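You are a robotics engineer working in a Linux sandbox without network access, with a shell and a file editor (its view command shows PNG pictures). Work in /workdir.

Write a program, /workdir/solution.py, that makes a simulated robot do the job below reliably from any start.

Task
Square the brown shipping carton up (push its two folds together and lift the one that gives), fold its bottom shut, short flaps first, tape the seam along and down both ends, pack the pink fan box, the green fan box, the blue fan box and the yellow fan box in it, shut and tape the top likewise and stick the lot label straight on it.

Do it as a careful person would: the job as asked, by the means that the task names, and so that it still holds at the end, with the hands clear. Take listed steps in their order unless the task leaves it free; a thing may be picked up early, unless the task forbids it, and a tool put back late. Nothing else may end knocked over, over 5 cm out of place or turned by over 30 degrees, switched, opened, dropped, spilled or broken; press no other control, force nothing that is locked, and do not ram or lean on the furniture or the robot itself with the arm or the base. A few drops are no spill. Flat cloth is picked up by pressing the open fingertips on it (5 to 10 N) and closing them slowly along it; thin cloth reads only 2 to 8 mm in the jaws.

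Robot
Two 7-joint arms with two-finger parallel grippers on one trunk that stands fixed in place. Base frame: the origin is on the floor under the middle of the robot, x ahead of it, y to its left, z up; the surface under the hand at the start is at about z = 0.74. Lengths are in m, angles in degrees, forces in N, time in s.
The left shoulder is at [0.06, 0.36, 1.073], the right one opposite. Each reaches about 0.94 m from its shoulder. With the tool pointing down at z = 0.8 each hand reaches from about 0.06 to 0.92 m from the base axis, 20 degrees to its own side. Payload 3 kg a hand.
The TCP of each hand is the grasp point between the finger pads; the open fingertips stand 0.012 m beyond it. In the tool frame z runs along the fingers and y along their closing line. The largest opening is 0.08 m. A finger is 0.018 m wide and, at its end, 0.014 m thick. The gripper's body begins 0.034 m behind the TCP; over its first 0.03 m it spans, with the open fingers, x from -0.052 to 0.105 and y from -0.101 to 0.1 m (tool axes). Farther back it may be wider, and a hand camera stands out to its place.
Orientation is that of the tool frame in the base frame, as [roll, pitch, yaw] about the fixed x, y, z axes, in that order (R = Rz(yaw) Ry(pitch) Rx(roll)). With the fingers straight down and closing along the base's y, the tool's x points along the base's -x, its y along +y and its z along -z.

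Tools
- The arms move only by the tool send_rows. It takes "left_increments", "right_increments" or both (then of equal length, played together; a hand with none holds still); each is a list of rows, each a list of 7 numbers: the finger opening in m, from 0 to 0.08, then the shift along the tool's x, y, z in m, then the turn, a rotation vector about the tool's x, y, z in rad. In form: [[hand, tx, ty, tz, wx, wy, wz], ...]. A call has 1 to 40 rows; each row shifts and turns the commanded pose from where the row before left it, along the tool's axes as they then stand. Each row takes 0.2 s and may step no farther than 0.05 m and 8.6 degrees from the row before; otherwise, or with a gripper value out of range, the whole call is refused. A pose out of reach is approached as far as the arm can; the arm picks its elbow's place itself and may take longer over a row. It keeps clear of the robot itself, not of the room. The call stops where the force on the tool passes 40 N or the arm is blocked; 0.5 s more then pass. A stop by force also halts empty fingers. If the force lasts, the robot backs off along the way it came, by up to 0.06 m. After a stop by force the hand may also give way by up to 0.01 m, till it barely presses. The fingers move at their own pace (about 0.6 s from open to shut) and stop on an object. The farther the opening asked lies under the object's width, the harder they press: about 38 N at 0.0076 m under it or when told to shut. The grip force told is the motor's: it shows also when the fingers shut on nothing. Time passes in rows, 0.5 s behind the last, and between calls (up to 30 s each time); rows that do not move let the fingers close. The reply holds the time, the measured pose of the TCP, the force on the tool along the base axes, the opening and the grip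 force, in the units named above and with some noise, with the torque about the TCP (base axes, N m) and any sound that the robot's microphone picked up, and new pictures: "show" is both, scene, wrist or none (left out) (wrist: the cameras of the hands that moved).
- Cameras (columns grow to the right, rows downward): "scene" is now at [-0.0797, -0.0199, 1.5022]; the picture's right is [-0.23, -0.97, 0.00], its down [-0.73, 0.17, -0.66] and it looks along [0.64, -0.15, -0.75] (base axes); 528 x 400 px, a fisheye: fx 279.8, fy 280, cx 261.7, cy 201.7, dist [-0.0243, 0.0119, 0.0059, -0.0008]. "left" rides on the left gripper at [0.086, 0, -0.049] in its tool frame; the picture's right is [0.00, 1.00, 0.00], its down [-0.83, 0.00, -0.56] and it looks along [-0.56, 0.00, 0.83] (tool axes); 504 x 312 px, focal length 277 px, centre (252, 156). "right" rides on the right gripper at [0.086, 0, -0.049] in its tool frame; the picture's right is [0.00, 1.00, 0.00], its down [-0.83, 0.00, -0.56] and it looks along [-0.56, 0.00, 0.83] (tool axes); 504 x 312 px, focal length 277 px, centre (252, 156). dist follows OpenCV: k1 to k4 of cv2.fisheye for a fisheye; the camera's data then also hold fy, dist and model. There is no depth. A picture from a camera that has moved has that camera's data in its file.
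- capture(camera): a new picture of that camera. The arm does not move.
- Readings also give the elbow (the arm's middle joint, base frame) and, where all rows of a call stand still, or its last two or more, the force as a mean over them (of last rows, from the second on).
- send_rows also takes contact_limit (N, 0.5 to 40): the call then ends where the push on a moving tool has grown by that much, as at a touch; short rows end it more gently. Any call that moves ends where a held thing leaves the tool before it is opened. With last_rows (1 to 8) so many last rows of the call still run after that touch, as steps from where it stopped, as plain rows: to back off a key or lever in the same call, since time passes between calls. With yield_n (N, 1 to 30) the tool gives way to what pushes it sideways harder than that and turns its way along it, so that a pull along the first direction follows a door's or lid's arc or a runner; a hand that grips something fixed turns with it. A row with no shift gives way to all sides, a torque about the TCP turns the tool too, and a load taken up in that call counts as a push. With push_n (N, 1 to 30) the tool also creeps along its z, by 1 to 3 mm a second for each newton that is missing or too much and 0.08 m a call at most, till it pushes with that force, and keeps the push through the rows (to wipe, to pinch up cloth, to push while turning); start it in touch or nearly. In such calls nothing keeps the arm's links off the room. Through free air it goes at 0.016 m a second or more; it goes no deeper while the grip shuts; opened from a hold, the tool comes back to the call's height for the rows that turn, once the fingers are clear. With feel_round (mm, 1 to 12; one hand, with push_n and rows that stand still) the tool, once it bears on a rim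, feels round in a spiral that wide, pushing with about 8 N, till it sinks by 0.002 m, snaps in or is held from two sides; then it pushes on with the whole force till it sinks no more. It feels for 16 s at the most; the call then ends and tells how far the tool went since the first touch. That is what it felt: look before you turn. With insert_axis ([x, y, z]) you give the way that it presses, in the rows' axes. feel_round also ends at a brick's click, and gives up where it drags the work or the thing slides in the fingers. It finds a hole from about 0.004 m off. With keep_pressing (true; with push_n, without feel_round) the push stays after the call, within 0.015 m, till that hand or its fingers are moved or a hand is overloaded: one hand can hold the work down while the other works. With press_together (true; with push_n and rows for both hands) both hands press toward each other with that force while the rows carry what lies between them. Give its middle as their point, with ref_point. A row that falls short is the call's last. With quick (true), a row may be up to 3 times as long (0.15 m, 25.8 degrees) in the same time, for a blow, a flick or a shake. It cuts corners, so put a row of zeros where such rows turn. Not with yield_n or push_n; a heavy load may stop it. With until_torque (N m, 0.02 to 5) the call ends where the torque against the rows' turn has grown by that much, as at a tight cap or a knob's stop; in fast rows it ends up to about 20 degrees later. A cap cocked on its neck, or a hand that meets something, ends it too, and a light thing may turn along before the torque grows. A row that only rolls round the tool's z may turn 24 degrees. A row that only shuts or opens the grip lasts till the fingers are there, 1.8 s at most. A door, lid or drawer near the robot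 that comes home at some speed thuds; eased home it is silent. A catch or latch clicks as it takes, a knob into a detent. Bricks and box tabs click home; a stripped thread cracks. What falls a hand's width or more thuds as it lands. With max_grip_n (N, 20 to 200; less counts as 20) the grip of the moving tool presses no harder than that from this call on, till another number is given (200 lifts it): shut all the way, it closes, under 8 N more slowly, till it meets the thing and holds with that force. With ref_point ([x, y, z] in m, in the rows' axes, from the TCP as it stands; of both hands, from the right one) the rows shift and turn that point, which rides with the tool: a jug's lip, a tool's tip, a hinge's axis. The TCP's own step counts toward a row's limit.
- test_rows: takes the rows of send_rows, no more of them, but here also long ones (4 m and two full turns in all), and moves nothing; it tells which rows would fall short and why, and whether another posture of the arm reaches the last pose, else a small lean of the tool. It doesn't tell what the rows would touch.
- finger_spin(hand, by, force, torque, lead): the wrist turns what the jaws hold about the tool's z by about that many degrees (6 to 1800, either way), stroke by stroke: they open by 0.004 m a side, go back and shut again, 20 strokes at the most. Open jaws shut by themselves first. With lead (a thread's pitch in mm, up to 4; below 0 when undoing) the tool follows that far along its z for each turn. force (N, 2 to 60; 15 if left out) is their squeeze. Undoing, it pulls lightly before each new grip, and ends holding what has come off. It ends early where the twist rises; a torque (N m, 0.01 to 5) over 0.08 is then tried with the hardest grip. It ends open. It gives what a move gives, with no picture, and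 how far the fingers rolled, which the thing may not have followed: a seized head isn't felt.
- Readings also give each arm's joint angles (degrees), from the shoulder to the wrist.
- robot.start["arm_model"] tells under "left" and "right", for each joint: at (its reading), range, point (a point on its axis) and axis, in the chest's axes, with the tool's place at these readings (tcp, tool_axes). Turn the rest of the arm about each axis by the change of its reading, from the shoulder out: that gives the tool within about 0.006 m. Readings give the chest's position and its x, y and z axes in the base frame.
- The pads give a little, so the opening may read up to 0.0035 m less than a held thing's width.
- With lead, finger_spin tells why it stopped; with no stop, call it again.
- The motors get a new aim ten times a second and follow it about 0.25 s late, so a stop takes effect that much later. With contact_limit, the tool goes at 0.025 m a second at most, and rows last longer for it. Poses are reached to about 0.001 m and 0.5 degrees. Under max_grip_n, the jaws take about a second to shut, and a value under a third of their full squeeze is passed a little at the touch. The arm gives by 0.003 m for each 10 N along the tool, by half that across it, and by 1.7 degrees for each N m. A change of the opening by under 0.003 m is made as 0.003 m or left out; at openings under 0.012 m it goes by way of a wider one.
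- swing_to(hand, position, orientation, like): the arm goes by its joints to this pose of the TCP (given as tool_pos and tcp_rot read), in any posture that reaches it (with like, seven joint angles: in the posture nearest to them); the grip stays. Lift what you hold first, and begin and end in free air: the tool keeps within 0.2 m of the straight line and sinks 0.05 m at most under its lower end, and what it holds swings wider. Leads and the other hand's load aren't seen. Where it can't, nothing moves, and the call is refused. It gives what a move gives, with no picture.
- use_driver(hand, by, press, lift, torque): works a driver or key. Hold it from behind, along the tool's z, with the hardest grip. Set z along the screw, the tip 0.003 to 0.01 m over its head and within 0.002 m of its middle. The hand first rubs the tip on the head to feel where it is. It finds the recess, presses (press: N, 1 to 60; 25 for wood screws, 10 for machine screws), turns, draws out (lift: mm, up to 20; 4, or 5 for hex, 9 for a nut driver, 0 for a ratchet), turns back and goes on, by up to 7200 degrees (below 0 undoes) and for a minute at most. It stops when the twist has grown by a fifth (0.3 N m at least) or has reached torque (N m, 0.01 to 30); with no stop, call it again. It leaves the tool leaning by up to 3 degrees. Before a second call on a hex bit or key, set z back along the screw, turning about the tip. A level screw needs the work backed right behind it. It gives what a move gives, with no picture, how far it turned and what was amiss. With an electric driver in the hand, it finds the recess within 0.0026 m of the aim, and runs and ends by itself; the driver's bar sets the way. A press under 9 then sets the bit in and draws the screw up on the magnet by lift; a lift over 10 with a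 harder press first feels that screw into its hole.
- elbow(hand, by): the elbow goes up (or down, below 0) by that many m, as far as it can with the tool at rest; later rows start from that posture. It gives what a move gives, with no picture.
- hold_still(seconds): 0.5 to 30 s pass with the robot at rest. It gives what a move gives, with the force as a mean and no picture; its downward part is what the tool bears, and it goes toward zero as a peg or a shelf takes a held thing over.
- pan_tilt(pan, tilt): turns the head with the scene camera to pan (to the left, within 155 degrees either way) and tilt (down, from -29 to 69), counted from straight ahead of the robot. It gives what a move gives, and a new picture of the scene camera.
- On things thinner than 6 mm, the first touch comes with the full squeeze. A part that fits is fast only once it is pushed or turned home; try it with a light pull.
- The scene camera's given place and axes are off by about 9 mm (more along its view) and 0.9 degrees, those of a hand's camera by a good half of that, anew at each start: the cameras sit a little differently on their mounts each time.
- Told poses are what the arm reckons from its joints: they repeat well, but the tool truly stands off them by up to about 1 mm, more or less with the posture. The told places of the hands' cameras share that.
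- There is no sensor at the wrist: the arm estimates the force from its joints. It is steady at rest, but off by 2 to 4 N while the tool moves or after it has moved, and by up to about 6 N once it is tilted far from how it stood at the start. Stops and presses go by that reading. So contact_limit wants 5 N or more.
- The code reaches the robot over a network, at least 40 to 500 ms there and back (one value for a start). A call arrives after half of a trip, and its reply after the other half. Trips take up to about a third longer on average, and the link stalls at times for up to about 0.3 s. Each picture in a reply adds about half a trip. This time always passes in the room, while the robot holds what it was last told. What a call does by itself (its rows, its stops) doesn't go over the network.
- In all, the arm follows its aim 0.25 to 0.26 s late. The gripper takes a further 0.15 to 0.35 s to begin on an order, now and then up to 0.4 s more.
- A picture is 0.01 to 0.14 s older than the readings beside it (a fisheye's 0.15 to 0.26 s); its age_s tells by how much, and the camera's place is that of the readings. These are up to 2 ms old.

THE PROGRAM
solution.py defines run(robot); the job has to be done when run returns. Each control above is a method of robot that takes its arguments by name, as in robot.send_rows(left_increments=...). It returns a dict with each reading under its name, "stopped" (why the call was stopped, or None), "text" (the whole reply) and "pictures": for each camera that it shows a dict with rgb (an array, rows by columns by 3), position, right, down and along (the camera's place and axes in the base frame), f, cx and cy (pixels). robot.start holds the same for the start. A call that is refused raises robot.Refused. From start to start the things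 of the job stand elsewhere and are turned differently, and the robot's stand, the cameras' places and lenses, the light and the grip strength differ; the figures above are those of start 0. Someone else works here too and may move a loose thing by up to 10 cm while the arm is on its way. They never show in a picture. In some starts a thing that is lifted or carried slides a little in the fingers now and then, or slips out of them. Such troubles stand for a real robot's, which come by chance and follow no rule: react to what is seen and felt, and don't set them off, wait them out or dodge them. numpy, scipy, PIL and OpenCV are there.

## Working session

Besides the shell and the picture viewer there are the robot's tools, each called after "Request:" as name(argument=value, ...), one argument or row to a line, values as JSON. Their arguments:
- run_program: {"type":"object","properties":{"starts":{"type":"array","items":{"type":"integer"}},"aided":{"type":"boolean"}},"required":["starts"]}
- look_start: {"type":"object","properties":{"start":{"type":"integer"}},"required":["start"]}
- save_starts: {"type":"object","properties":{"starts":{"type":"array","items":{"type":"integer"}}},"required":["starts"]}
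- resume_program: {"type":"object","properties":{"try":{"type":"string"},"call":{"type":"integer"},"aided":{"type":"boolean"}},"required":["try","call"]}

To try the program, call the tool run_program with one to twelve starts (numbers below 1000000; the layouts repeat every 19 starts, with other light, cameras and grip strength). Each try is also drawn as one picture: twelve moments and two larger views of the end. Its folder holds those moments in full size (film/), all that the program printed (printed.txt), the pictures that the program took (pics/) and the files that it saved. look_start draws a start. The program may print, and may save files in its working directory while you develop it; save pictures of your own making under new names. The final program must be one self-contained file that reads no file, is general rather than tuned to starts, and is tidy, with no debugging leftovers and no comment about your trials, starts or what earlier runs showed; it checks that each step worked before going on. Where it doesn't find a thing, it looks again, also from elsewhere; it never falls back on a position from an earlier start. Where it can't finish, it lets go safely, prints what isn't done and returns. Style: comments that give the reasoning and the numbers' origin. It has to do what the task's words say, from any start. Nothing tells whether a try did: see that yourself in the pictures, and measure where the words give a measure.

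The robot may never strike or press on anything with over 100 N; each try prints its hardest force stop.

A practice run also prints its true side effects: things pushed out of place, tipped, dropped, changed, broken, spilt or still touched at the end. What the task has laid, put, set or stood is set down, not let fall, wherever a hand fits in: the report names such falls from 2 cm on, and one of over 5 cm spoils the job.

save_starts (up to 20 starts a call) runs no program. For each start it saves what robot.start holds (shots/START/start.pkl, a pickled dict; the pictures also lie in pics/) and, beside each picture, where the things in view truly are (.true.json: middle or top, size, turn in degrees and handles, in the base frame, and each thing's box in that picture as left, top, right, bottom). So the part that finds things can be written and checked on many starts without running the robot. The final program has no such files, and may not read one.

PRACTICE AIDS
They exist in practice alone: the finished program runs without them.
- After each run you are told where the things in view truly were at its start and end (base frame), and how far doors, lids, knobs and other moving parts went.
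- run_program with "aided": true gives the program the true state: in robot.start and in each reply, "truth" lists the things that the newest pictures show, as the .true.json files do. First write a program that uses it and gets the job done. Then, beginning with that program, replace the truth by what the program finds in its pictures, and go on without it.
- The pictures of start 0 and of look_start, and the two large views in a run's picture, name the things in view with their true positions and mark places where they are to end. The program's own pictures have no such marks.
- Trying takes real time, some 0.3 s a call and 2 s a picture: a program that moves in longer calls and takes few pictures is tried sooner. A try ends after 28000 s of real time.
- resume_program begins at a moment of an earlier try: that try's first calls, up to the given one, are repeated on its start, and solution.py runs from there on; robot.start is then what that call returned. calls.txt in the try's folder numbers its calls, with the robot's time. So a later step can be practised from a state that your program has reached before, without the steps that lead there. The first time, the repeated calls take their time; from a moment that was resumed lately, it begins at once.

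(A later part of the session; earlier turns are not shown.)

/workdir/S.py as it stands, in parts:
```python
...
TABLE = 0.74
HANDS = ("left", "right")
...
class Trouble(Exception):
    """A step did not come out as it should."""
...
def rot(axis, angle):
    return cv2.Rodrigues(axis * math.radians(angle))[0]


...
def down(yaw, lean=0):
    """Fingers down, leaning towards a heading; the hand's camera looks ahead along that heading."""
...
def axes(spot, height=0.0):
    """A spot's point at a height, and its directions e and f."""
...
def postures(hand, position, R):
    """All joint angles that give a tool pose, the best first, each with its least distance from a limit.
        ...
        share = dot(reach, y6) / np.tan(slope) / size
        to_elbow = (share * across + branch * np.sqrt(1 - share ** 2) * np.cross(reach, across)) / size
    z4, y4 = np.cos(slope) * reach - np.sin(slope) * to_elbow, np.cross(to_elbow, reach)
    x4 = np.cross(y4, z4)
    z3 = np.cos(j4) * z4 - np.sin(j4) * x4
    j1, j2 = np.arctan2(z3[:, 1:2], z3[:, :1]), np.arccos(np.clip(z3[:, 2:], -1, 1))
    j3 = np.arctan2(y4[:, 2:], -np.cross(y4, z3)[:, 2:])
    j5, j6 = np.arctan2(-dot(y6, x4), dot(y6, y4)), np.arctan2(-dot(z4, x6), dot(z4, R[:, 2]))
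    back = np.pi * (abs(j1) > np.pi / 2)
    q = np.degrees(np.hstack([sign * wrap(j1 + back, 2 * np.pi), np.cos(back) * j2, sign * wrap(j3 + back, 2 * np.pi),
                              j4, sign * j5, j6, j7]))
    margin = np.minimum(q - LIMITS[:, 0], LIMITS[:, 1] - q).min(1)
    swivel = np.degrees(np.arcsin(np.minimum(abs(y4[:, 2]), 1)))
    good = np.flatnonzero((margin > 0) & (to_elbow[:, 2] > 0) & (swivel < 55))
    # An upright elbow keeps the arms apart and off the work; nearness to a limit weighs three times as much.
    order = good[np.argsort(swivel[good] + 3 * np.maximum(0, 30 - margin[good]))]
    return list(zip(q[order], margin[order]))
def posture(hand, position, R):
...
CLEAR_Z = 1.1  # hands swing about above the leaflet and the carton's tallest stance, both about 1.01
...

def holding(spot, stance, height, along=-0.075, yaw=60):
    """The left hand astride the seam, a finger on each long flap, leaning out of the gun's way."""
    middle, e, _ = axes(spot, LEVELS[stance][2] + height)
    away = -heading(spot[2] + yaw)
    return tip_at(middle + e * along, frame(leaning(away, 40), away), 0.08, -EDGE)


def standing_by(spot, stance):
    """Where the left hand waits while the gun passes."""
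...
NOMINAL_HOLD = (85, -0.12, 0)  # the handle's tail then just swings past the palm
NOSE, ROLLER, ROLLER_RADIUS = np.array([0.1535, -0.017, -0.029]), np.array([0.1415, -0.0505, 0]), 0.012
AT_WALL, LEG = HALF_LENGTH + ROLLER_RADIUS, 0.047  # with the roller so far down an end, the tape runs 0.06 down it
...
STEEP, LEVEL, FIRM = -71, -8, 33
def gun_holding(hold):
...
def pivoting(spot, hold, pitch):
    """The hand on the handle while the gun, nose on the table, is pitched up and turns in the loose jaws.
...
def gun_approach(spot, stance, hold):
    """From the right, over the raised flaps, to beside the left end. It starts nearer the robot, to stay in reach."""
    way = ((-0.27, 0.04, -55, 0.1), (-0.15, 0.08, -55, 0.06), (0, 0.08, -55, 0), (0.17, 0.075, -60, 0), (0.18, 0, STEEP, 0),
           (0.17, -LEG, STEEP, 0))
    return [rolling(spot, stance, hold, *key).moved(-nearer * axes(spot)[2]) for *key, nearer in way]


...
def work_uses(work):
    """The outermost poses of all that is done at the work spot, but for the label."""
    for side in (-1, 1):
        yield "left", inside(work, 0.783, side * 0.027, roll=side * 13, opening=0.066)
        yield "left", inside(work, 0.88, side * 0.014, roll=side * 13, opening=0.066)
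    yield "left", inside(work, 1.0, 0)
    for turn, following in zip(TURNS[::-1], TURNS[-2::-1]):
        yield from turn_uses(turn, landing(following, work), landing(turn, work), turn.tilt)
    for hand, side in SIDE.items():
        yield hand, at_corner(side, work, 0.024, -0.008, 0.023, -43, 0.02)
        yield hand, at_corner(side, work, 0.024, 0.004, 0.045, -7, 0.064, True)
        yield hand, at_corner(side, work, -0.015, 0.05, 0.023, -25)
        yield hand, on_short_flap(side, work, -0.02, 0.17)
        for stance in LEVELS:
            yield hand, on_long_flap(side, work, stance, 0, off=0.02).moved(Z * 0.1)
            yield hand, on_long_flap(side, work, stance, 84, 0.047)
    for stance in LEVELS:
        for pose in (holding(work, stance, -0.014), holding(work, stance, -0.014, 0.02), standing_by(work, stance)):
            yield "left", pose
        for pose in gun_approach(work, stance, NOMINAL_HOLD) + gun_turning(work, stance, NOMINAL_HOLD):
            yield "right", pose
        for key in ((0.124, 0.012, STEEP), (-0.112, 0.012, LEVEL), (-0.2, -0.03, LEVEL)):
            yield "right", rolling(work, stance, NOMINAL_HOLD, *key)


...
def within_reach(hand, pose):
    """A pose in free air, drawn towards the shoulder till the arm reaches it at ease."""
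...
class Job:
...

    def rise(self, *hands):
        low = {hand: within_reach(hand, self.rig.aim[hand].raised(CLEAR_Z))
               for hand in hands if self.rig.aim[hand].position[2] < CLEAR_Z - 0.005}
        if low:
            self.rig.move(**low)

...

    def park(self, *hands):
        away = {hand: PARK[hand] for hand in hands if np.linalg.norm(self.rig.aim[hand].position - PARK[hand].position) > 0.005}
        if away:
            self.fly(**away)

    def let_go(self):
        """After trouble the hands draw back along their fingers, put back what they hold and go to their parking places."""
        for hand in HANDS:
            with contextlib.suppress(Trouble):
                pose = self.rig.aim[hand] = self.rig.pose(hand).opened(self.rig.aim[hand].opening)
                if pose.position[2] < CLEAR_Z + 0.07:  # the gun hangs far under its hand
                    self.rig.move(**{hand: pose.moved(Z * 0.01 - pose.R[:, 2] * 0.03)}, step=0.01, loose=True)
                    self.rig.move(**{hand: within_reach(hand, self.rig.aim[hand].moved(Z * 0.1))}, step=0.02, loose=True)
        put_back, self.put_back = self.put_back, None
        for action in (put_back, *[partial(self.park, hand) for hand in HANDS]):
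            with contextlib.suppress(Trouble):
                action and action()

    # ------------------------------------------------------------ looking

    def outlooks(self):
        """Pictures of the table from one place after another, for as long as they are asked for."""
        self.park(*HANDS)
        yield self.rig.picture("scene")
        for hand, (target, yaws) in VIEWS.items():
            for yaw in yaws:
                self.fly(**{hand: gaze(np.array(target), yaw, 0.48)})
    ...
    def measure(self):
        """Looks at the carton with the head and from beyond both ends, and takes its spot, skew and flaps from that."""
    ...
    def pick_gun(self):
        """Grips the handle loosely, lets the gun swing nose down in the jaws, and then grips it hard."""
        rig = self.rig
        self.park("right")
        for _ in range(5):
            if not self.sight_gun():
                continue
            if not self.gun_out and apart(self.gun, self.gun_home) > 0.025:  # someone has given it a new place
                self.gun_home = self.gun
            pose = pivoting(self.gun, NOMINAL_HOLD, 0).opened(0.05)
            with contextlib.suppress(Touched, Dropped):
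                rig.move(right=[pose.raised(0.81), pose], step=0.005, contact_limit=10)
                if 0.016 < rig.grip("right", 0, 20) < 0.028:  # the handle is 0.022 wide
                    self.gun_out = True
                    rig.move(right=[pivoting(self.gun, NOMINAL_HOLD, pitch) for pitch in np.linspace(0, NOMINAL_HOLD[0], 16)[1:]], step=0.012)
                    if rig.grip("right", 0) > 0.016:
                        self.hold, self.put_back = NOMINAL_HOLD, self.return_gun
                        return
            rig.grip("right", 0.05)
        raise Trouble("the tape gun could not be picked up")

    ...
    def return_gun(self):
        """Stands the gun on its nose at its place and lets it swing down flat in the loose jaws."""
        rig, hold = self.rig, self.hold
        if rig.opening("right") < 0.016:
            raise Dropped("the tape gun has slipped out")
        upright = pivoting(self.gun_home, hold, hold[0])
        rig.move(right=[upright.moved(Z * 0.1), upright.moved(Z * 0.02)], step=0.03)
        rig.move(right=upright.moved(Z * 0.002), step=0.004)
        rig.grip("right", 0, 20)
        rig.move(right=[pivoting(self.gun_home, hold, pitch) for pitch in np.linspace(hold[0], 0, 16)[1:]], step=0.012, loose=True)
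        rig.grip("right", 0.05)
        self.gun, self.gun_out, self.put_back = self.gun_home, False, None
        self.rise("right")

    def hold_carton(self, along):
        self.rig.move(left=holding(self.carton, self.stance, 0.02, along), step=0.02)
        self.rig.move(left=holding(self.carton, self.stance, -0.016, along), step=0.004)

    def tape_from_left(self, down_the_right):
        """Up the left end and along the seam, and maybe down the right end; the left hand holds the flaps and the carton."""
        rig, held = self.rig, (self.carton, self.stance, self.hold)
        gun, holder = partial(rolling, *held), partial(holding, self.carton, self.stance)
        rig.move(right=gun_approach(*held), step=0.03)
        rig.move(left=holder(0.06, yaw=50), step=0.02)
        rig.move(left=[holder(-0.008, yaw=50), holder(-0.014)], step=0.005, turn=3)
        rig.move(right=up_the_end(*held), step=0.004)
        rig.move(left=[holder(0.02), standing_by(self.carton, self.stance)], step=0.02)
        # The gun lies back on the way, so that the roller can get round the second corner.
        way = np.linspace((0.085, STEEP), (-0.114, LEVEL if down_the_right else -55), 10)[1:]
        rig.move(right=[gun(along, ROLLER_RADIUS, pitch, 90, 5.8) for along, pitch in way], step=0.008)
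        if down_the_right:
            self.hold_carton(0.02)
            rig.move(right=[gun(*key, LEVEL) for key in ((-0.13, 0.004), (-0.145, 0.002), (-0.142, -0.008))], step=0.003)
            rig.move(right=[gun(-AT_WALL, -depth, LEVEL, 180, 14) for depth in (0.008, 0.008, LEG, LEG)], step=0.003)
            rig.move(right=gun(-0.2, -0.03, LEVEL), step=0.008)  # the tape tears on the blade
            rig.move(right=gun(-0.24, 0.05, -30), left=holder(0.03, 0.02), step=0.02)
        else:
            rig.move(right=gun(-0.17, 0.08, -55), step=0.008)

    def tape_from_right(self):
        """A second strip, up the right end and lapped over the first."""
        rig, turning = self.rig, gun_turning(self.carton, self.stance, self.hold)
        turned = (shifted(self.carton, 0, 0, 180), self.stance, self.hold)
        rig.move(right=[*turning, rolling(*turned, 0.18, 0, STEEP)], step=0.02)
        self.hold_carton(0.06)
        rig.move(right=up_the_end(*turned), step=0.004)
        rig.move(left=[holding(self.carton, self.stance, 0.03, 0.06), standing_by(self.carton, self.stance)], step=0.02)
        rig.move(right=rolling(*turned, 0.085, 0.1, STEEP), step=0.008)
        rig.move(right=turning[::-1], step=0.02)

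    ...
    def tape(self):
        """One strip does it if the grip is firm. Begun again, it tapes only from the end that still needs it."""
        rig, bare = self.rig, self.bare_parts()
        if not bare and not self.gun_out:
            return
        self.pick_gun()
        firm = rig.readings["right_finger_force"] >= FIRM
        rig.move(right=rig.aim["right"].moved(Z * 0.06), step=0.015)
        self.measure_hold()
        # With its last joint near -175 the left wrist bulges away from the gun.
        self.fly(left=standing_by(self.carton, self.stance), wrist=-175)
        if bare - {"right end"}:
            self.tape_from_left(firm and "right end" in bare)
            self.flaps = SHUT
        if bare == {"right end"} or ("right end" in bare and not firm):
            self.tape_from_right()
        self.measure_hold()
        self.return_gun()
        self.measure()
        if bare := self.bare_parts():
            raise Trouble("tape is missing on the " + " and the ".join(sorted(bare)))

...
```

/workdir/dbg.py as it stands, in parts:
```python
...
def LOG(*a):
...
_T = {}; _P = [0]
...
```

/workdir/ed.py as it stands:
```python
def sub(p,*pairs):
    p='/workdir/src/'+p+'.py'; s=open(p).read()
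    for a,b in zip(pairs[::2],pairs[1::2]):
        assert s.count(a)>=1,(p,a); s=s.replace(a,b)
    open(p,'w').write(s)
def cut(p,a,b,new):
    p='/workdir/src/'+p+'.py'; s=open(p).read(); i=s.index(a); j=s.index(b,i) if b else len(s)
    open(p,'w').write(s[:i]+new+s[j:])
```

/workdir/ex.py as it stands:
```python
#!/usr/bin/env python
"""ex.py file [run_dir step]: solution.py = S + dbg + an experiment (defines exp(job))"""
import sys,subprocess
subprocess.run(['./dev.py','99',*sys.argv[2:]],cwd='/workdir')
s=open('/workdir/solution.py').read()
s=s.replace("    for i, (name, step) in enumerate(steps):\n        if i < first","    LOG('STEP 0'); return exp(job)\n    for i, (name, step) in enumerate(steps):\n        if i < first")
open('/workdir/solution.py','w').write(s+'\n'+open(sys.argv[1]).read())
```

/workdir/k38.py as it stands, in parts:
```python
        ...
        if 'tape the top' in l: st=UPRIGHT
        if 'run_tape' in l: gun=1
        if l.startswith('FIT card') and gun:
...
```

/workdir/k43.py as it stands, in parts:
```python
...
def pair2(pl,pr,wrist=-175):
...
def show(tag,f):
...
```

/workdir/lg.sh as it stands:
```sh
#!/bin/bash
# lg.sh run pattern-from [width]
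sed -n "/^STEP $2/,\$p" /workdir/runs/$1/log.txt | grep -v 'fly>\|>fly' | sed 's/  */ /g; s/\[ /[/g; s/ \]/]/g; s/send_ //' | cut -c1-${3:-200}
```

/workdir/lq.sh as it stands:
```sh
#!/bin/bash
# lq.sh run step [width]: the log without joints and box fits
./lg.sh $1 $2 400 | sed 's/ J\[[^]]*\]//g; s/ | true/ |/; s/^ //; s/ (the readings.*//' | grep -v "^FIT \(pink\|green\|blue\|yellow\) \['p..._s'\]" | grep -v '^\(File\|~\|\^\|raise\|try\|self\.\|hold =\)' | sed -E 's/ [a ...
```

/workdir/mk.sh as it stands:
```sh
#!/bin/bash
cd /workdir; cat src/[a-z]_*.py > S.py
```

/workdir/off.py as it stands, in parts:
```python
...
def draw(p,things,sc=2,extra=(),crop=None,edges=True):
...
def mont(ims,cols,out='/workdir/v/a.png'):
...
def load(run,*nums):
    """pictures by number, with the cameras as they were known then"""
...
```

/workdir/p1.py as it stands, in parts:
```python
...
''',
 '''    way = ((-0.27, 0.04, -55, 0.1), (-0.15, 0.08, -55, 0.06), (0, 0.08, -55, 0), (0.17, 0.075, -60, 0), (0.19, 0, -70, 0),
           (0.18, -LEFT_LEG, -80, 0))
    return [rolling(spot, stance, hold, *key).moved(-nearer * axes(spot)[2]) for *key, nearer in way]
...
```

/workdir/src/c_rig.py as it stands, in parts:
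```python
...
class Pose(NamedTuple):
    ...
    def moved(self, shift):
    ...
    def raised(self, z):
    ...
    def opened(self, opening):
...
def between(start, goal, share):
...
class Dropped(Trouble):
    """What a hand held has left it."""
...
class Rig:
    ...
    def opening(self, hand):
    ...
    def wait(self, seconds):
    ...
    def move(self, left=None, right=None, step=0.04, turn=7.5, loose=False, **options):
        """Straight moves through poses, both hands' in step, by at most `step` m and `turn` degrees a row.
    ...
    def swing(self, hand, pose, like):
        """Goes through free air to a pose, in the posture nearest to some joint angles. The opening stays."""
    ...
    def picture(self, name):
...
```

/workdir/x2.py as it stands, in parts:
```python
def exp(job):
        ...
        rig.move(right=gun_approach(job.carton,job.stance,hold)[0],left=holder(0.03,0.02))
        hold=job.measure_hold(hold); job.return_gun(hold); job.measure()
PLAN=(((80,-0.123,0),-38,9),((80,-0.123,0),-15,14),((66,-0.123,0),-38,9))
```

```bash
cd /workdir; cat > k45.py <<'E'
from k43 import *
def JL(p,wrist=-175): return min(postures('left',p.position,p.R),key=lambda o:abs(o[0][6]-wrist))[0]
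for i in (3,4,5):
    show(('gun key',i),lambda w,st:[pair2(p,gun_approach(w,st,hold)[i]) for p in (standing_by(w,st).raised(1.1),between(standing_by(w,st),holding(w,st,0,yaw=50),0.5).raised(1.1),holding(w,st,0,yaw=50).raised(1.1),holding(w,st,0.06,yaw=50))])
for z in (0,1):
    show(('J hover',z),lambda w,st:JL(holding(w,st,0,yaw=50).raised(1.1) if z else holding(w,st,0)).round(0))
show('J 0.02',lambda w,st:JL(holding(w,st,0,0.02,50).raised(1.1)).round(0))
show('J 0.02 best',lambda w,st:posture('left',*holding(w,st,0,0.02,50).raised(1.1)[:2])[0].round(0))
E
python k45.py
```

```text
('gun key', 3) B min [ 0.067  0.03  -0.025  0.026] med [ 0.067  0.03  -0.025  0.026] max [ 0.067  0.03  -0.025  0.026]
('gun key', 3) T min [ 0.01  -0.012 -0.027  0.026] med [ 0.01  -0.012 -0.027  0.026] max [ 0.01  -0.012 -0.027  0.026]
('gun key', 4) B min [ 0.054  0.023 -0.034  0.022] med [ 0.054  0.023 -0.034  0.022] max [ 0.054  0.023 -0.034  0.022]
('gun key', 4) T min [ 0.007 -0.029 -0.073  0.021] med [ 0.007 -0.029 -0.068  0.022] max [ 0.007 -0.029 -0.065  0.022]
('gun key', 5) B min [ 0.028 -0.009 -0.05   0.007] med [ 0.028 -0.009 -0.046  0.007] max [ 0.028 -0.009 -0.046  0.007]
('gun key', 5) T min [-0.008 -0.036 -0.088 -0.004] med [-0.005 -0.031 -0.084  0.001] max [-0.002 -0.025 -0.08   0.007]
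('J hover', 0) B min [ -89.  -54.  -36.   90.   -2.   -0. -174.] med [  66.   36.  -14.  104.   14.    4. -174.] max [  89.   49.  147.  110.   51.   16. -174.]
('J hover', 0) T min [ -73.  -59.  -30.   87.   -2.   -8. -174.] med [  67.   46.  -17.  101.   15.   -3. -174.] max [  86.   57.  133.  107.   53.    8. -174.]
('J hover', 1) B min [ -65.  -32.  -32.   89.  -24.   16. -174.] med [  46.   24.    6.  100.   -6.   19. -174.] max [  85.   32.  120.  108.   27.   23. -174.]
('J hover', 1) T min [ -65.  -32.  -32.   89.  -24.   16. -174.] med [  46.   24.    6.  100.   -6.   19. -174.] max [  85.   32.  120.  108.   27.   23. -174.]
J 0.02 B min [ -49.  -19.  -26.  103.  -34.   11. -174.] med [  13.   17.   37.  114.  -16.   15. -174.] max [  75.   32.  104.  124.   18.   22. -174.]
J 0.02 T min [ -49.  -19.  -26.  103.  -34.   11. -174.] med [  13.   17.   37.  114.  -16.   15. -174.] max [  75.   32.  104.  124.   18.   22. -174.]
J 0.02 best B min [  -7.    5.   -9.  103.  -32.   11. -177.] med [  18.   17.   29.  114.  -13.   16. -177.] max [  63.   30.   54.  123.   -2.   21. -138.]
J 0.02 best T min [  -7.    5.   -9.  103.  -32.   11. -177.] med [  18.   17.   29.  114.  -13.   16. -177.] max [  63.   30.   54.  123.   -2.   21. -138.]
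```

```bash
cd /workdir; cat > p3.py <<'E'
from ed import *
sub('a_base','back = np.pi * (abs(j1) > np.pi / 2)','back = np.pi * (abs(j3) > np.pi / 2)')
sub('e_poses','''(0.17, 0.075, -60, 0), (0.18, 0, STEEP, 0),
           (0.17, -LEG, STEEP, 0))''','''(0.17, 0.075, -60, 0), (0.19, 0, -70, 0),
           (0.18, -0.03, -80, 0))''')
cut('g_job','    def rise(self, *hands):','    def park(self','''    def rise(self, *hands, to=CLEAR_Z):
        low = {hand: within_reach(hand, self.rig.aim[hand].raised(to)) for hand in hands if self.rig.aim[hand].position[2] < to - 0.005}
        if low:
            self.rig.move(**low)

    def fly(self, over=CLEAR_Z, wrist=None, **paths):
        """Up to a height, through free air and down to the start of each hand's path, and along it.

        `wrist` is a wish for the angle of the last joint.
        """
        self.rise(*paths, to=over)
        for hand, path in paths.items():
            pose = path if isinstance(path, Pose) else path[0]
            options = postures(hand, pose.position, pose.R)
            if not options:
                raise Trouble(f"the {hand} arm cannot reach {pose.position.round(2)}")
            joints, _ = options[0] if wrist is None else min(options, key=lambda option: abs(option[0][6] - wrist))
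            self.rig.swing(hand, within_reach(hand, pose.raised(max(over, pose.position[2]))), joints)
        self.rig.move(**paths)

''')
cut('g_job','    def let_go(self):','    # ------------------------------------------------------------ looking','''    def let_go(self):
        """After trouble the hands draw back along their fingers, put back what they hold and go to their parking places."""
        rig = self.rig
        for hand in HANDS:
            with contextlib.suppress(Trouble):
                pose = rig.aim[hand] = rig.pose(hand).opened(rig.aim[hand].opening)
                if pose.position[2] < CLEAR_Z - 0.005:
                    rig.move(**{hand: pose.moved(Z * 0.01 - pose.R[:, 2] * 0.03)}, step=0.01, loose=True)
        if self.put_back:
            with contextlib.suppress(Dropped):
                self.put_back()
            self.put_back = None
        for hand in HANDS:
            with contextlib.suppress(Trouble):
                self.park(hand)

''')
sub('g_job','self.hold, self.put_back = NOMINAL_HOLD, self.return_gun','self.hold, self.put_back = NOMINAL_HOLD, self.withdraw_gun',
'''        if rig.opening("right") < 0.016:
            raise Dropped("the tape gun has slipped out")
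        upright''','''        upright''',
'''    def hold_carton(self, along):
        self.rig.move(left=holding(self.carton, self.stance, 0.02, along), step=0.02)
        self.rig.move(left=holding(self.carton, self.stance, -0.016, along), step=0.004)
''','''    def withdraw_gun(self):
        """From anywhere: the left hand gets out of the way, and the gun, which hangs 0.27 under its hand, goes home high up."""
        if self.rig.opening("right") > 0.016:
            if self.rig.aim["left"].position[2] < 1.05:
                with contextlib.suppress(Trouble):
                    self.rig.move(left=[self.rig.aim["left"].moved(Z * 0.03), standing_by(self.carton, self.stance)], step=0.02)
            self.fly(right=within_reach("right", pivoting(self.gun_home, self.hold, self.hold[0]).raised(1.3)), over=1.3)
            self.return_gun()

    def hold_carton(self, along):
        """The left hand swings in, since rows would wind its shoulder up to a limit. It takes the flaps wide and then turns.

        With its last joint near -175 the wrist bulges away from the gun.
        """
        holder = partial(holding, self.carton, self.stance, along=along)
        self.fly(left=holder(0.075, yaw=50), over=TABLE, wrist=-175)
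        self.rig.move(left=[holder(-0.008, yaw=50), holder(-0.014)], step=0.005, turn=3)

    def release_carton(self):
        self.rig.move(left=[self.rig.aim["left"].moved(Z * 0.035), standing_by(self.carton, self.stance)], step=0.02)
''','''        gun, holder = partial(rolling, *held), partial(holding, self.carton, self.stance)
''','''        gun = partial(rolling, *held)
''','''        rig.move(left=holder(0.06, yaw=50), step=0.02)
        rig.move(left=[holder(-0.008, yaw=50), holder(-0.014)], step=0.005, turn=3)
''','''        self.hold_carton(-0.075)
''','''        rig.move(left=[holder(0.02), standing_by(self.carton, self.stance)], step=0.02)
''','''        self.release_carton()
''','''            rig.move(right=gun(-0.24, 0.05, -30), left=holder(0.03, 0.02), step=0.02)
''','''            rig.move(right=gun(-0.24, 0.05, -30), step=0.02)
            self.release_carton()
''','''        rig.move(left=[holding(self.carton, self.stance, 0.03, 0.06), standing_by(self.carton, self.stance)], step=0.02)
''','''        self.release_carton()
''','''        # With its last joint near -175 the left wrist bulges away from the gun.
        self.fly(left=standing_by''','''        self.fly(left=standing_by''',
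'''                    self.rig.move(left=[self.rig.aim["left"].moved(Z * 0.03), standing_by(self.carton, self.stance)], step=0.02)
''','''                    self.release_carton()
''')
sub('e_poses','def holding(spot, stance, height, along=-0.075, yaw=60):','def holding(spot, stance, height, along, yaw=60):')
sub('f_plan','(holding(work, stance, -0.014), holding(work, stance, -0.014, 0.02), standing_by(work, stance))','(holding(work, stance, -0.014, -0.075), holding(work, stance, -0.014, 0.06), standing_by(work, stance))')
E
python p3.py;  ./dev.py 6 071_start1 5; sed -i 's/for i in (3,4,5):/for i in (5,):/; s/holding(w,st,0,yaw=50)/holding(w,st,0,-0.075,50)/g; s/holding(w,st,0.06,yaw=50)/holding(w,st,0.075,-0.075,50)/; s/holding(w,st,0))/holding(w,st,0,-0.075))/' k45.py; python k45.py | head -4
```

```text
call ['157', '359.2', 's', 'send_rows'] 359.2
('gun key', 5) B min [ 0.034  0.005 -0.04   0.001] med [ 0.034  0.015 -0.03   0.004] max [ 0.034  0.018 -0.028  0.008]
('gun key', 5) T min [ 0.012 -0.05  -0.101 -0.006] med [ 0.012 -0.027 -0.088 -0.003] max [ 0.012 -0.023 -0.076  0.001]
('J hover', 0) B min [  56.   34.  -58.   90.   -2.   -0. -174.] med [  79.   39.  -22.  104.   14.    4. -174.] max [ 114.   54.   -4.  110.   51.   16. -174.]
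('J hover', 0) T min [  56.   44.  -47.   87.   -2.   -8. -174.] med [  74.   48.  -17.  101.   15.   -3. -174.] max [ 107.   59.   -4.  107.   53.    8. -174.]
```

Request:
resume_program(
  try="071_start1",
  call=157,
  aided=true,
)

```text
start 1: the program ran to its end; ended at 835 s after 217 calls; force stops 0; side effects: none; picture: runs/078_start1/film.png
truly, at the start (base frame, m): brown shipping carton middle [0.462, -0.144, 0.742], turned -88.0 degrees; pink fan box middle [0.398, 0.064, 0.759], turned 102.0 degrees; brown shipping carton inside top [0.417, -0.145, 0.828], turned -88.0 degrees; green fan box middle [0.539, 0.058, 0.759], turned -1.0 degrees; blue fan box middle [0.525, 0.198, 0.759], turned 21.0 degrees; yellow fan box middle [0.72, 0.128, 0.759], turned -143.0 degrees; lot label middle [0.678, -0.048, 0.815], turned -76.0 degrees; brown shipping carton back top flap middle [0.561, -0.31, 0.752], turned to 0.0 degrees (shut 90.0, open 0.0); brown shipping carton front top flap middle [0.555, -0.141, 0.742], turned to 0.0 degrees (shut 90.0, open 0.0); brown shipping carton left top flap middle [0.55, -0.106, 0.749], turned to 0.0 degrees (shut 90.0, open 0.0); label feeder middle [0.703, -0.042, 0.777], turned -76.0 degrees; leaflet middle [0.894, -0.254, 0.873], turned -88.0 degrees; brown shipping carton back wall middle [0.467, -0.313, 0.752], turned to 178.0 degrees (shut 90.0, open 0.0); brown shipping carton left wall middle [0.461, -0.108, 0.749], turned to 2.0 degrees (shut 90.0, open 0.0); brown shipping carton back bottom flap middle [0.373, -0.316, 0.752], turned to 0.0 degrees (shut 90.0, open 0.0); brown shipping carton front bottom flap middle [0.368, -0.146, 0.742], turned to 0.0 degrees (shut 90.0,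 open 0.0)
truly, at the end (base frame, m): brown shipping carton middle [0.381, -0.136, 0.876], turned -106.0 degrees; pink fan box middle [0.422, 0.29, 0.759], turned -180.0 degrees; brown shipping carton inside top [0.465, -0.159, 0.921], turned -106.0 degrees; green fan box middle [0.599, 0.322, 0.759], turned 0.0 degrees; blue fan box middle [0.525, 0.198, 0.759], turned 21.0 degrees; yellow fan box middle [0.72, 0.128, 0.759], turned -143.0 degrees; lot label middle [0.678, -0.048, 0.815], turned -76.0 degrees; red tape gun middle [0.487, -0.492, 0.789], turned -12.0 degrees; brown shipping carton right wall middle [0.431, -0.28, 0.876], turned to 88.0 degrees (shut 90.0, open 0.0); brown shipping carton right bottom flap middle [0.444, -0.238, 0.921], turned to 92.3 degrees (shut 90.0, open 0.0)
truly, parts that move: brown shipping carton back top flap turns from 90 (shut) to 0 (open) degrees: 0 at the start, -0.2 to 0.2 on the way, -0.2 at the end; brown shipping carton front top flap turns from 90 (shut) to 0 (open) degrees: 0 at the start, 0 to 6.6 on the way, 2.6 at the end; brown shipping carton left top flap turns from 90 (shut) to 0 (open) degrees: 0 at the start, 0 to 0 on the way, 0 at the end; brown shipping carton back wall turns from 90 (shut) to 0 (open) degrees: 178 at the start, 92 to 178 on the way, 92 at the end; brown shipping carton left wall turns from 90 (shut) to 0 (open) degrees: 2 at the start, 2 to 88 on the way, 88 at the end; brown shipping carton back bottom flap turns from 90 (shut) to 0 (open) degrees: 0 at the start, 0 to 90.4 on the way, 90.3 at the end; brown shipping carton front bottom flap turns from 90 (shut) to 0 (open) degrees: 0 at the start, 0 to 90.3 on the way, 90.3 at the end; brown shipping carton right bottom flap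 turns from 90 (shut) to 0 (open) degrees: 92.3 at the start, 92.3 to 92.3 on the way, 92.3 at the end
Trying again because tape is missing on the left end and the right end and the seam.
Trying again because a move ended early (stopped in row 20 (right hand): the held thing left the tool; the commanded pose is now the measured one).
Trying again because the tape gun was not found.
TROUBLE in 5 tape the bottom : the tape gun was not found
```

```bash
cd /workdir; ./lq.sh 078_start1 5 170 | grep -v "sight_gun\|FIT gun \['p..._[rs]'" | head -64; python k38.py 078_start1 2>&1 | tail -1; sed -i "s/if 'run_tape' in l/if 'tape_from' in l or 'run_tape' in l/" k38.py;  python k38.py 078_start1
```

```text
STEP 5 tape the bottom 359.2 cpu 0 carton [0.4683 -0.162 74.3912] work [0.468 -0.16 75.]
375.0 pick_gun:1742 R [0.426 -0.611 0.769] F[1 0 2] o0.050 
378.0 pick_gun:1743 R [0.426 -0.611 0.768] F[1 1 2] o0.022 G16 
385.2 pick_gun:1745 R [0.574 -0.594 0.985] F[-1 -2 2] o0.022 
387.0 pick_gun:1746 R [0.573 -0.594 0.984] F[0 0 1] o0.022 G27 
388.4 tape:1842 R [0.574 -0.594 1.044] F[1 -2 -2] o0.022 
392.0 measure_hold:1755 R [0.267 -0.513 1.204] F[1 0 -3] o0.022 
401.1 measure_hold:1758 L [0.398 -0.168 1.347] F[0 0 -2] o0.080 R [0.36 -0.383 1.273] F[-1 0 -4] o0.022 
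404.1 measure_hold:1760 L [0.519 0.021 1.146] F[0 1 0] o0.080 R [0.266 -0.514 1.203] F[-2 0 -1] o0.022 
FIT gun ['p004_l'] [86.6412 -0.1232 0.0039] m0.59 n74 | [0.353, -0.299, 1.183] 93.0 91 TRUEHOLD 87.1 -0.1219 0.0030
415.3 tape_from_left:1804 R [0.517 -0.003 1.166] F[-1 0 -2] o0.022 
423.1 hold_carton:1795 L [0.448 -0.236 0.943] F[0 0 20] o0.080 
431.7 tape_from_left:1806 R [0.486 -0.108 1.17] F[0 1 -3] o0.023 
436.3 tape_from_left:1806 R [0.478 -0.137 1.2] F[0 1 5] o0.022 rip 
440.3 release_carton:1798 L [0.326 -0.07 1.005] F[1 -2 -2] o0.080 
448.1 tape_from_left:1810 R [0.406 -0.4 1.17] F[2 1 1] o0.023 snap 
451.1 tape_from_left:1819 R [0.393 -0.447 1.245] F[-1 -1 -2] o0.022 
458.9 tape_from_right:1825 R [0.43 -0.281 1.19] F[2 1 -3] o0.022 
468.8 hold_carton:1795 L [0.484 -0.105 0.943] F[0 2 18] o0.080 
477.4 tape_from_right:1827 R [0.448 -0.216 1.177] F[0 -4 -4] o0.023 
481.6 tape_from_right:1827 R [0.456 -0.187 1.2] F[0 -3 8] o0.023 rip 
485.2 release_carton:1798 L [0.327 -0.071 1.005] F[-1 -1 0] o0.080 rip 
488.3 tape_from_right:1829 R [0.455 -0.191 1.29] F[1 -2 -3] o0.022 
495.7 tape_from_right:1830 R [0.421 -0.347 1.255] F[1 -1 -2] o0.022 snap 
498.3 measure_hold:1755 R [0.27 -0.517 1.205] F[1 1 -2] o0.022 
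505.8 measure_hold:1758 L [0.398 -0.167 1.348] F[1 0 -2] o0.080 R [0.36 -0.384 1.272] F[-2 -1 -2] o0.022 
508.9 measure_hold:1760 L [0.519 0.02 1.146] F[-1 0 -2] o0.080 R [0.271 -0.518 1.204] F[1 0 -2] o0.022 
FIT gun ['p005_l'] [86.3511 -0.1272 0.0043] m0.59 n72 | [0.353, -0.297, 1.179] 93.0 91 TRUEHOLD 86.6 -0.1263 0.0034
513.6 return_gun:1771 R [0.579 -0.595 1.014] F[1 -1 -3] o0.022 
515.2 return_gun:1772 R [0.58 -0.595 0.996] F[2 1 -3] o0.022 
517.0 return_gun:1773 R [0.58 -0.595 0.997] F[1 -1 0] o0.022 G16 
524.2 return_gun:1774 R [0.422 -0.616 0.777] F[-4 2 10] o0.022 
527.2 return_gun:1775 R [0.422 -0.616 0.778] F[2 -1 3] o0.050 G0 
529.7 rise:1313 R [0.421 -0.615 1.1] F[0 -1 1] o0.050 
FIT card ['p006_s', 'p007_l', 'p008_r'] [0.4644 -0.1632 74.3197 2.2728 90.0987 89.694 87.9827 94.2763] m0.89 n658 | [0.382, -0.136, 0.876] -106.0 90 bbf=90.3 bw=92.1 fbf=
LETGO <run_path>.Trouble: tape is missing on the left end and the right end and the seam ['tape:1854']
FIT card ['p009_s', 'p010_l', 'p011_r'] [0.4641 -0.163 74.3416 2.289 88.8923 134.7081 88.103 93.4561] m0.88 n642 | [0.382, -0.136, 0.876] -106.0 90 bbf=90.3 bw=92.1 fbf=9
563.8 pick_gun:1742 R [0.421 -0.617 0.768] F[0 -1 4] o0.050 
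566.6 pick_gun:1743 R [0.421 -0.617 0.768] F[0 0 4] o0.022 G16 
573.6 pick_gun:1745 R [0.567 -0.599 0.986] F[-2 -1 3] o0.022 
575.4 pick_gun:1746 R [0.567 -0.599 0.986] F[0 1 0] o0.022 G26 
576.8 tape:1842 R [0.566 -0.599 1.045] F[0 0 -3] o0.022 
580.4 measure_hold:1755 R [0.261 -0.515 1.202] F[0 -1 -2] o0.022 
584.7 measure_hold:1758 L [0.399 -0.168 1.347] F[0 -1 -1] o0.080 R [0.359 -0.383 1.273] F[1 0 -1] o0.022 
587.7 measure_hold:1760 L [0.515 0.02 1.145] F[2 0 -1] o0.080 R [0.261 -0.514 1.202] F[1 1 -1] o0.022 
FIT gun ['p016_l'] [87.1915 -0.1231 0.0046] m0.61 n73 | [0.351, -0.299, 1.184] 93.0 91 TRUEHOLD 87.4 -0.1219 0.0044
599.1 tape_from_left:1804 R [0.514 -0.004 1.168] F[-1 0 -2] o0.022 
606.6 hold_carton:1795 L [0.443 -0.236 0.944] F[2 0 19] o0.080 
615.2 tape_from_left:1806 R [0.483 -0.11 1.171] F[1 1 -2] o0.023 
619.8 tape_from_left:1806 R [0.475 -0.138 1.2] F[0 1 2] o0.022 rip 
623.8 release_carton:1798 L [0.322 -0.071 1.005] F[1 -2 -2] o0.080 rip 
631.6 tape_from_left:1810 R [0.402 -0.401 1.17] F[0 0 2] o0.022 rip, rip, rip, rip, rip 
634.6 tape_from_left:1819 R [0.388 -0.448 1.245] F[0 0 -1] o0.022 snap 
642.4 tape_from_right:1825 R [0.426 -0.282 1.191] F[2 -2 -1] o0.022 
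652.3 hold_carton:1795 L [0.48 -0.106 0.943] F[2 -1 21] o0.080 
661.0 tape_from_right:1827 R [0.443 -0.216 1.177] F[0 -3 -2] o0.023 
665.2 tape_from_right:1827 R [0.451 -0.187 1.201] F[-1 -2 5] o0.023 rip 
668.7 release_carton:1798 L [0.322 -0.071 1.006] F[0 -1 0] o0.080 
671.7 tape_from_right:1829 R [0.451 -0.192 1.291] F[0 -1 -2] o0.022 rip 
679.1 tape_from_right:1830 R [0.416 -0.348 1.255] F[0 -2 -4] o0.022 snap 
681.7 measure_hold:1755 R [0.264 -0.517 1.204] F[1 1 -4] o0.022 
691.5 measure_hold:1758 L [0.398 -0.166 1.348] F[0 1 -1] o0.080 R [0.359 -0.383 1.272] F[0 0 -1] o0.022 
694.3 measure_hold:1760 L [0.515 0.019 1.145] F[1 0 -1] o0.080 R [0.264 -0.518 1.203] F[0 0 -4] o0.022 
FIT gun ['p017_l'] [86.2939 -0.1281 0.0055] m0.60 n73 | [0.352, -0.296, 1.177] 92.0 91 TRUEHOLD 86.9 -0.1273 0.0042
ValueError: max() iterable argument is empty
```

```bash
cd /workdir; ./lq.sh 078_start1 5 200 | grep -A6 "^694.3" | tail -5; python - <<'E'
from off import *
mont([draw(p,[],1) for p in load('078_start1',7,8,19,20)],2)
E
cp v/a.png v/b.png; python k38.py 078_start1; python -c "
import cv2,numpy as np
a=cv2.imread('v/a.png');b=cv2.imread('v/b.png');a=cv2.resize(a[:,:504],None,fx=2,fy=2);cv2.imwrite('v/a.png',np.vstack([b,a]))"
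```

```text
698.8 return_gun:1771 R [0.578 -0.595 1.016] F[0 -1 3] o0.012 STOP stopped in row 20 (right hand): the held thing left the tool; the commanded pose is now the measured one
LETGO <run_path>.Dropped: a move ended early (stopped in row 20 (right hand): the held thing left the tool; the commanded pose is now the measured one) ['tape:1851', 'return_gun:1771', 'move:524']
700.2 let_go:1342 R [0.564 -0.596 1.051] F[1 0 3] o0.000 
FIT card ['p018_s', 'p019_l', 'p020_r'] [0.4642 -0.1631 74.4538 2.2388 86.5568 90.8115 88.4336 172.8169] m0.87 n649 | [0.381, -0.136, 0.876] -106.0 90 bbf=90.3 bw=92.0 fbf=90.3 ftf=2.6 lbf=91.6 lw=88.
723.1 sight_gun:1723 R [0.419 -0.618 0.92] F[-1 -1 4] o0.050 
```

View /workdir/v/a.png

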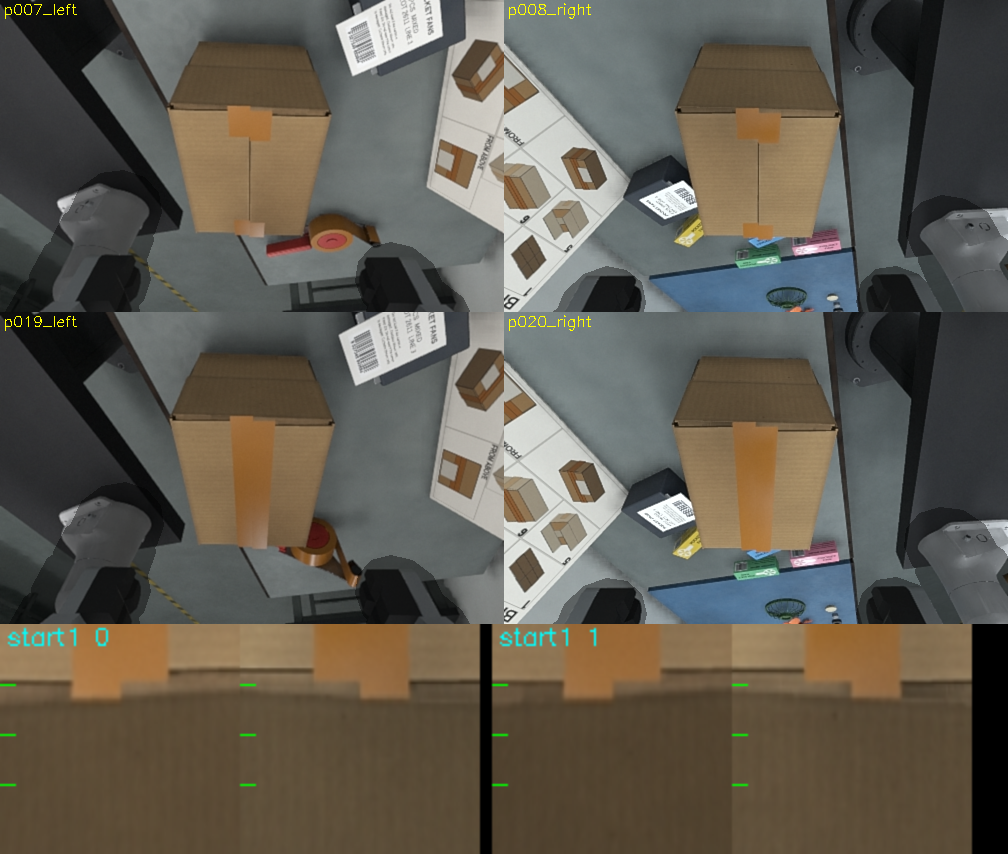

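```bash
cd /workdir; cat > x5.py <<'E'
def exp(job):
    rig=job.rig
    def H():
        rig.picture('scene'); T=_T['red tape gun']; P=rig.pose('right'); c,h=(np.array(T['centre'])-P.position)@P.R,(np.array(T['handles'][0])-P.position)@P.R
        a=math.degrees(math.atan2((c-h)[2],-(c-h)[0])); m=-(rot(Y,-a)@down(0)@c); return np.array([a,m[0],m[2],c[1]])
    def P(tag,look=False):
        heard=str(rig.readings.get('heard',''))[:30]; rig.readings['heard']=''
        m,e,f=axes(job.carton,0.929); A=np.array([e,f,Z]); pose=rig.pose('right')
        dev=np.degrees(Rotation.from_matrix(pose.R@rig.aim['right'].R.T).as_rotvec())@f; out=''
        if look:
            th=H(); g=gun_holding(th); out=(A@((ROLLER+Y*(th[3]-0.0173)*2.1-g.position)@g.R@pose.R.T+pose.position-m)*1000).round(0),'x %.0f cy %.0f'%(th[1]*1000,th[3]*1000)
        LOG('P',tag,'dev%.2f o %.1f'%(dev,rig.opening('right')*1000),'shift',(A@(pose.position-rig.aim['right'].position)*1000).round(1),out,heard)
    job.pick_gun(); rig.move(right=rig.aim["right"].moved(Z*0.06),step=0.015)
    rig.move(right=gun_approach(job.carton,job.stance,job.hold)[0],step=0.025)
    hold=job.hold=H()[:3]; gun=partial(rolling,job.carton,job.stance,hold)
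    job.fly(left=standing_by(job.carton,job.stance),wrist=-175)
    rig.move(right=gun_approach(job.carton,job.stance,hold),step=0.03); job.hold_carton(-0.075)
    for depth,pitch in ((0.047,-71),(0.03,-71),(0.012,-62)):
        rig.move(right=gun(0.15,-depth,pitch),step=0.005); P((depth,pitch,'free'),True)
        for push in (3,5,7,9,11,13):
            rig.move(right=gun(AT_WALL,-depth,pitch,0,push),step=0.004); P((depth,pitch,push),push in (7,13))
        rig.wait(3); P('later')
        rig.move(right=gun(0.15,-depth,pitch),step=0.005)
    job.measure()
E
sed -i 's/^    job.measure()$//' x5.py; ./ex.py x5.py 071_start1 5
```

```text
call ['157', '359.2', 's', 'send_rows'] 359.2
```

Request:
resume_program(
  try="071_start1",
  call=157,
  aided=true,
)

```text
start 1: the program ran to its end; ended at 460 s after 59 calls; force stops 0; side effects: pk carton back bottom is still touched; pk carton front bottom is still touched; pk gun is still touched; picture: runs/079_start1/film.png
truly, at the start (base frame, m): brown shipping carton middle [0.462, -0.144, 0.742], turned -88.0 degrees; pink fan box middle [0.398, 0.064, 0.759], turned 102.0 degrees; brown shipping carton inside top [0.417, -0.145, 0.828], turned -88.0 degrees; green fan box middle [0.539, 0.058, 0.759], turned -1.0 degrees; blue fan box middle [0.525, 0.198, 0.759], turned 21.0 degrees; yellow fan box middle [0.72, 0.128, 0.759], turned -143.0 degrees; lot label middle [0.678, -0.048, 0.815], turned -76.0 degrees; brown shipping carton back top flap middle [0.561, -0.31, 0.752], turned to 0.0 degrees (shut 90.0, open 0.0); brown shipping carton front top flap middle [0.555, -0.141, 0.742], turned to 0.0 degrees (shut 90.0, open 0.0); brown shipping carton left top flap middle [0.55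, -0.106, 0.749], turned to 0.0 degrees (shut 90.0, open 0.0); label feeder middle [0.703, -0.042, 0.777], turned -76.0 degrees; leaflet middle [0.894, -0.254, 0.873], turned -88.0 degrees; brown shipping carton back wall middle [0.467, -0.313, 0.752], turned to 178.0 degrees (shut 90.0, open 0.0); brown shipping carton left wall middle [0.461, -0.108, 0.749], turned to 2.0 degrees (shut 90.0, open 0.0); brown shipping carton back bottom flap middle [0.373, -0.316, 0.752], turned to 0.0 degrees (shut 90.0, open 0.0); brown shipping carton front bottom flap middle [0.368, -0.146, 0.742], turned to 0.0 degrees (shut 90.0, open 0.0)
truly, at the end (base frame, m): brown shipping carton middle [0.378, -0.136, 0.876], turned -106.0 degrees; pink fan box middle [0.422, 0.29, 0.759], turned -180.0 degrees; brown shipping carton inside top [0.462, -0.159, 0.921], turned -106.0 degrees; green fan box middle [0.599, 0.322, 0.759], turned 0.0 degrees; blue fan box middle [0.525, 0.198, 0.759], turned 21.0 degrees; lot label middle [0.678, -0.048, 0.815], turned -76.0 degrees; brown shipping carton right bottom flap middle [0.441, -0.238, 0.921], turned to 92.3 degrees (shut 90.0, open 0.0); brown shipping carton back bottom flap middle [0.502, -0.176, 0.927], turned to 90.3 degrees (shut 90.0, open 0.0); brown shipping carton right wall middle [0.428, -0.279, 0.876], turned to 88.0 degrees (shut 90.0, open 0.0); brown shipping carton front bottom flap middle [0.42, -0.147, 0.927], turned to 90.3 degrees (shut 90.0, open 0.0); brown shipping carton back wall middle [0.544, -0.188, 0.876], turned to 92.0 degrees (shut 90.0, open 0.0); brown shipping carton left bottom flap middle [0.481, -0.086, 0.922], turned to 91.6 degrees (shut 90.0, open 0.0); red tape gun middle [0.504, -0.036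, 1.059], turned 74.0 degrees; brown shipping carton right top flap middle [0.428, -0.279, 0.786], turned to -0.0 degrees (shut 90.0, open 0.0); brown shipping carton back top flap middle [0.547, -0.188, 0.783], turned to -3.5 degrees (shut 90.0, open 0.0); brown shipping carton front top flap middle [0.382, -0.137, 0.783], turned to 5.8 degrees (shut 90.0, open 0.0)
truly, parts that move: brown shipping carton back top flap turns from 90 (shut) to 0 (open) degrees: 0 at the start, -3.5 to 0 on the way, -3.5 at the end; brown shipping carton front top flap turns from 90 (shut) to 0 (open) degrees: 0 at the start, 0 to 5.8 on the way, 5.8 at the end; brown shipping carton left top flap turns from 90 (shut) to 0 (open) degrees: 0 at the start, 0 to 0 on the way, 0 at the end; brown shipping carton back wall turns from 90 (shut) to 0 (open) degrees: 178 at the start, 92 to 178 on the way, 92 at the end; brown shipping carton left wall turns from 90 (shut) to 0 (open) degrees: 2 at the start, 2 to 88 on the way, 88 at the end; brown shipping carton back bottom flap turns from 90 (shut) to 0 (open) degrees: 0 at the start, 0 to 90.3 on the way, 90.3 at the end; brown shipping carton front bottom flap turns from 90 (shut) to 0 (open) degrees: 0 at the start, 0 to 90.3 on the way, 90.3 at the end; brown shipping carton right bottom flap turns from 90 (shut) to 0 (open) degrees: 92.3 at the start, 92.3 to 92.3 on the way, 92.3 at the end
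```

```bash
cd /workdir; grep "^P" runs/079_start1/log.txt
```

```text
P (0.047, -71, 'free') dev-0.13 o 21.8 shift [-0.9 -0.8  0.6] (array([147.,  -2., -47.]), 'x -122 cy 17') 
P (0.047, -71, 3) dev1.67 o 21.8 shift [ 1.1 -1.2  1.6]  
P (0.047, -71, 5) dev1.87 o 22.2 shift [ 0.5 -1.   1.6]  
P (0.047, -71, 7) dev1.97 o 22.6 shift [ 1.1 -1.   1.8] (array([138.,  -1., -40.]), 'x -121 cy 24') 
P (0.047, -71, 9) dev2.06 o 23.4 shift [ 0.9 -1.5  1.3]  
P (0.047, -71, 11) dev2.06 o 23.8 shift [ 0.8 -1.2  1.2]  
P (0.047, -71, 13) dev2.16 o 24.6 shift [ 1.1 -1.   1.8] (array([139.,  -1., -36.]), 'x -120 cy 34') 
P later dev2.06 o 24.6 shift [ 1.1 -1.   1.9]  
P (0.03, -71, 'free') dev-0.13 o 21.8 shift [-1.2 -0.5  1. ] (array([149.,  -0., -31.]), 'x -125 cy 17') 
P (0.03, -71, 3) dev1.27 o 21.8 shift [ 0.3 -0.6  1.1]  
P (0.03, -71, 5) dev1.76 o 22.2 shift [ 1.2 -0.1  1.5]  
P (0.03, -71, 7) dev1.96 o 22.6 shift [ 0.6 -0.5  1.4] (array([135.,  -2., -28.]), 'x -124 cy 23') 
P (0.03, -71, 9) dev1.96 o 23.0 shift [ 1.6 -0.8  1.3]  
P (0.03, -71, 11) dev1.96 o 23.4 shift [ 1.  -0.3  1. ]  
P (0.03, -71, 13) dev1.96 o 23.8 shift [1.  0.2 1.8] (array([134.,  -0., -24.]), 'x -123 cy 32') 
P later dev1.96 o 23.8 shift [0.9 0.1 1.9]  
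P (0.012, -62, 'free') dev-0.15 o 21.8 shift [-0.4  0.3  0.9] (array([152.,  -1., -16.]), 'x -128 cy 18') 
P (0.012, -62, 3) dev0.85 o 21.8 shift [0.2 0.4 0.9]  
P (0.012, -62, 5) dev1.65 o 21.8 shift [0.4 0.4 0.4]  rip
P (0.012, -62, 7) dev1.85 o 22.2 shift [0.9 0.3 0.4] (array([133.,  -1., -16.]), 'x -128 cy 20') 
P (0.012, -62, 9) dev1.95 o 22.6 shift [1.2 0.8 0.7]  
P (0.012, -62, 11) dev2.05 o 23.0 shift [0.9 0.5 0.1]  
P (0.012, -62, 13) dev2.15 o 23.4 shift [0.7 1.1 0.3] (array([132.,   1., -12.]), 'x -126 cy 29') 
P later dev2.05 o 23.4 shift [0.7 1.  0.4]  
```

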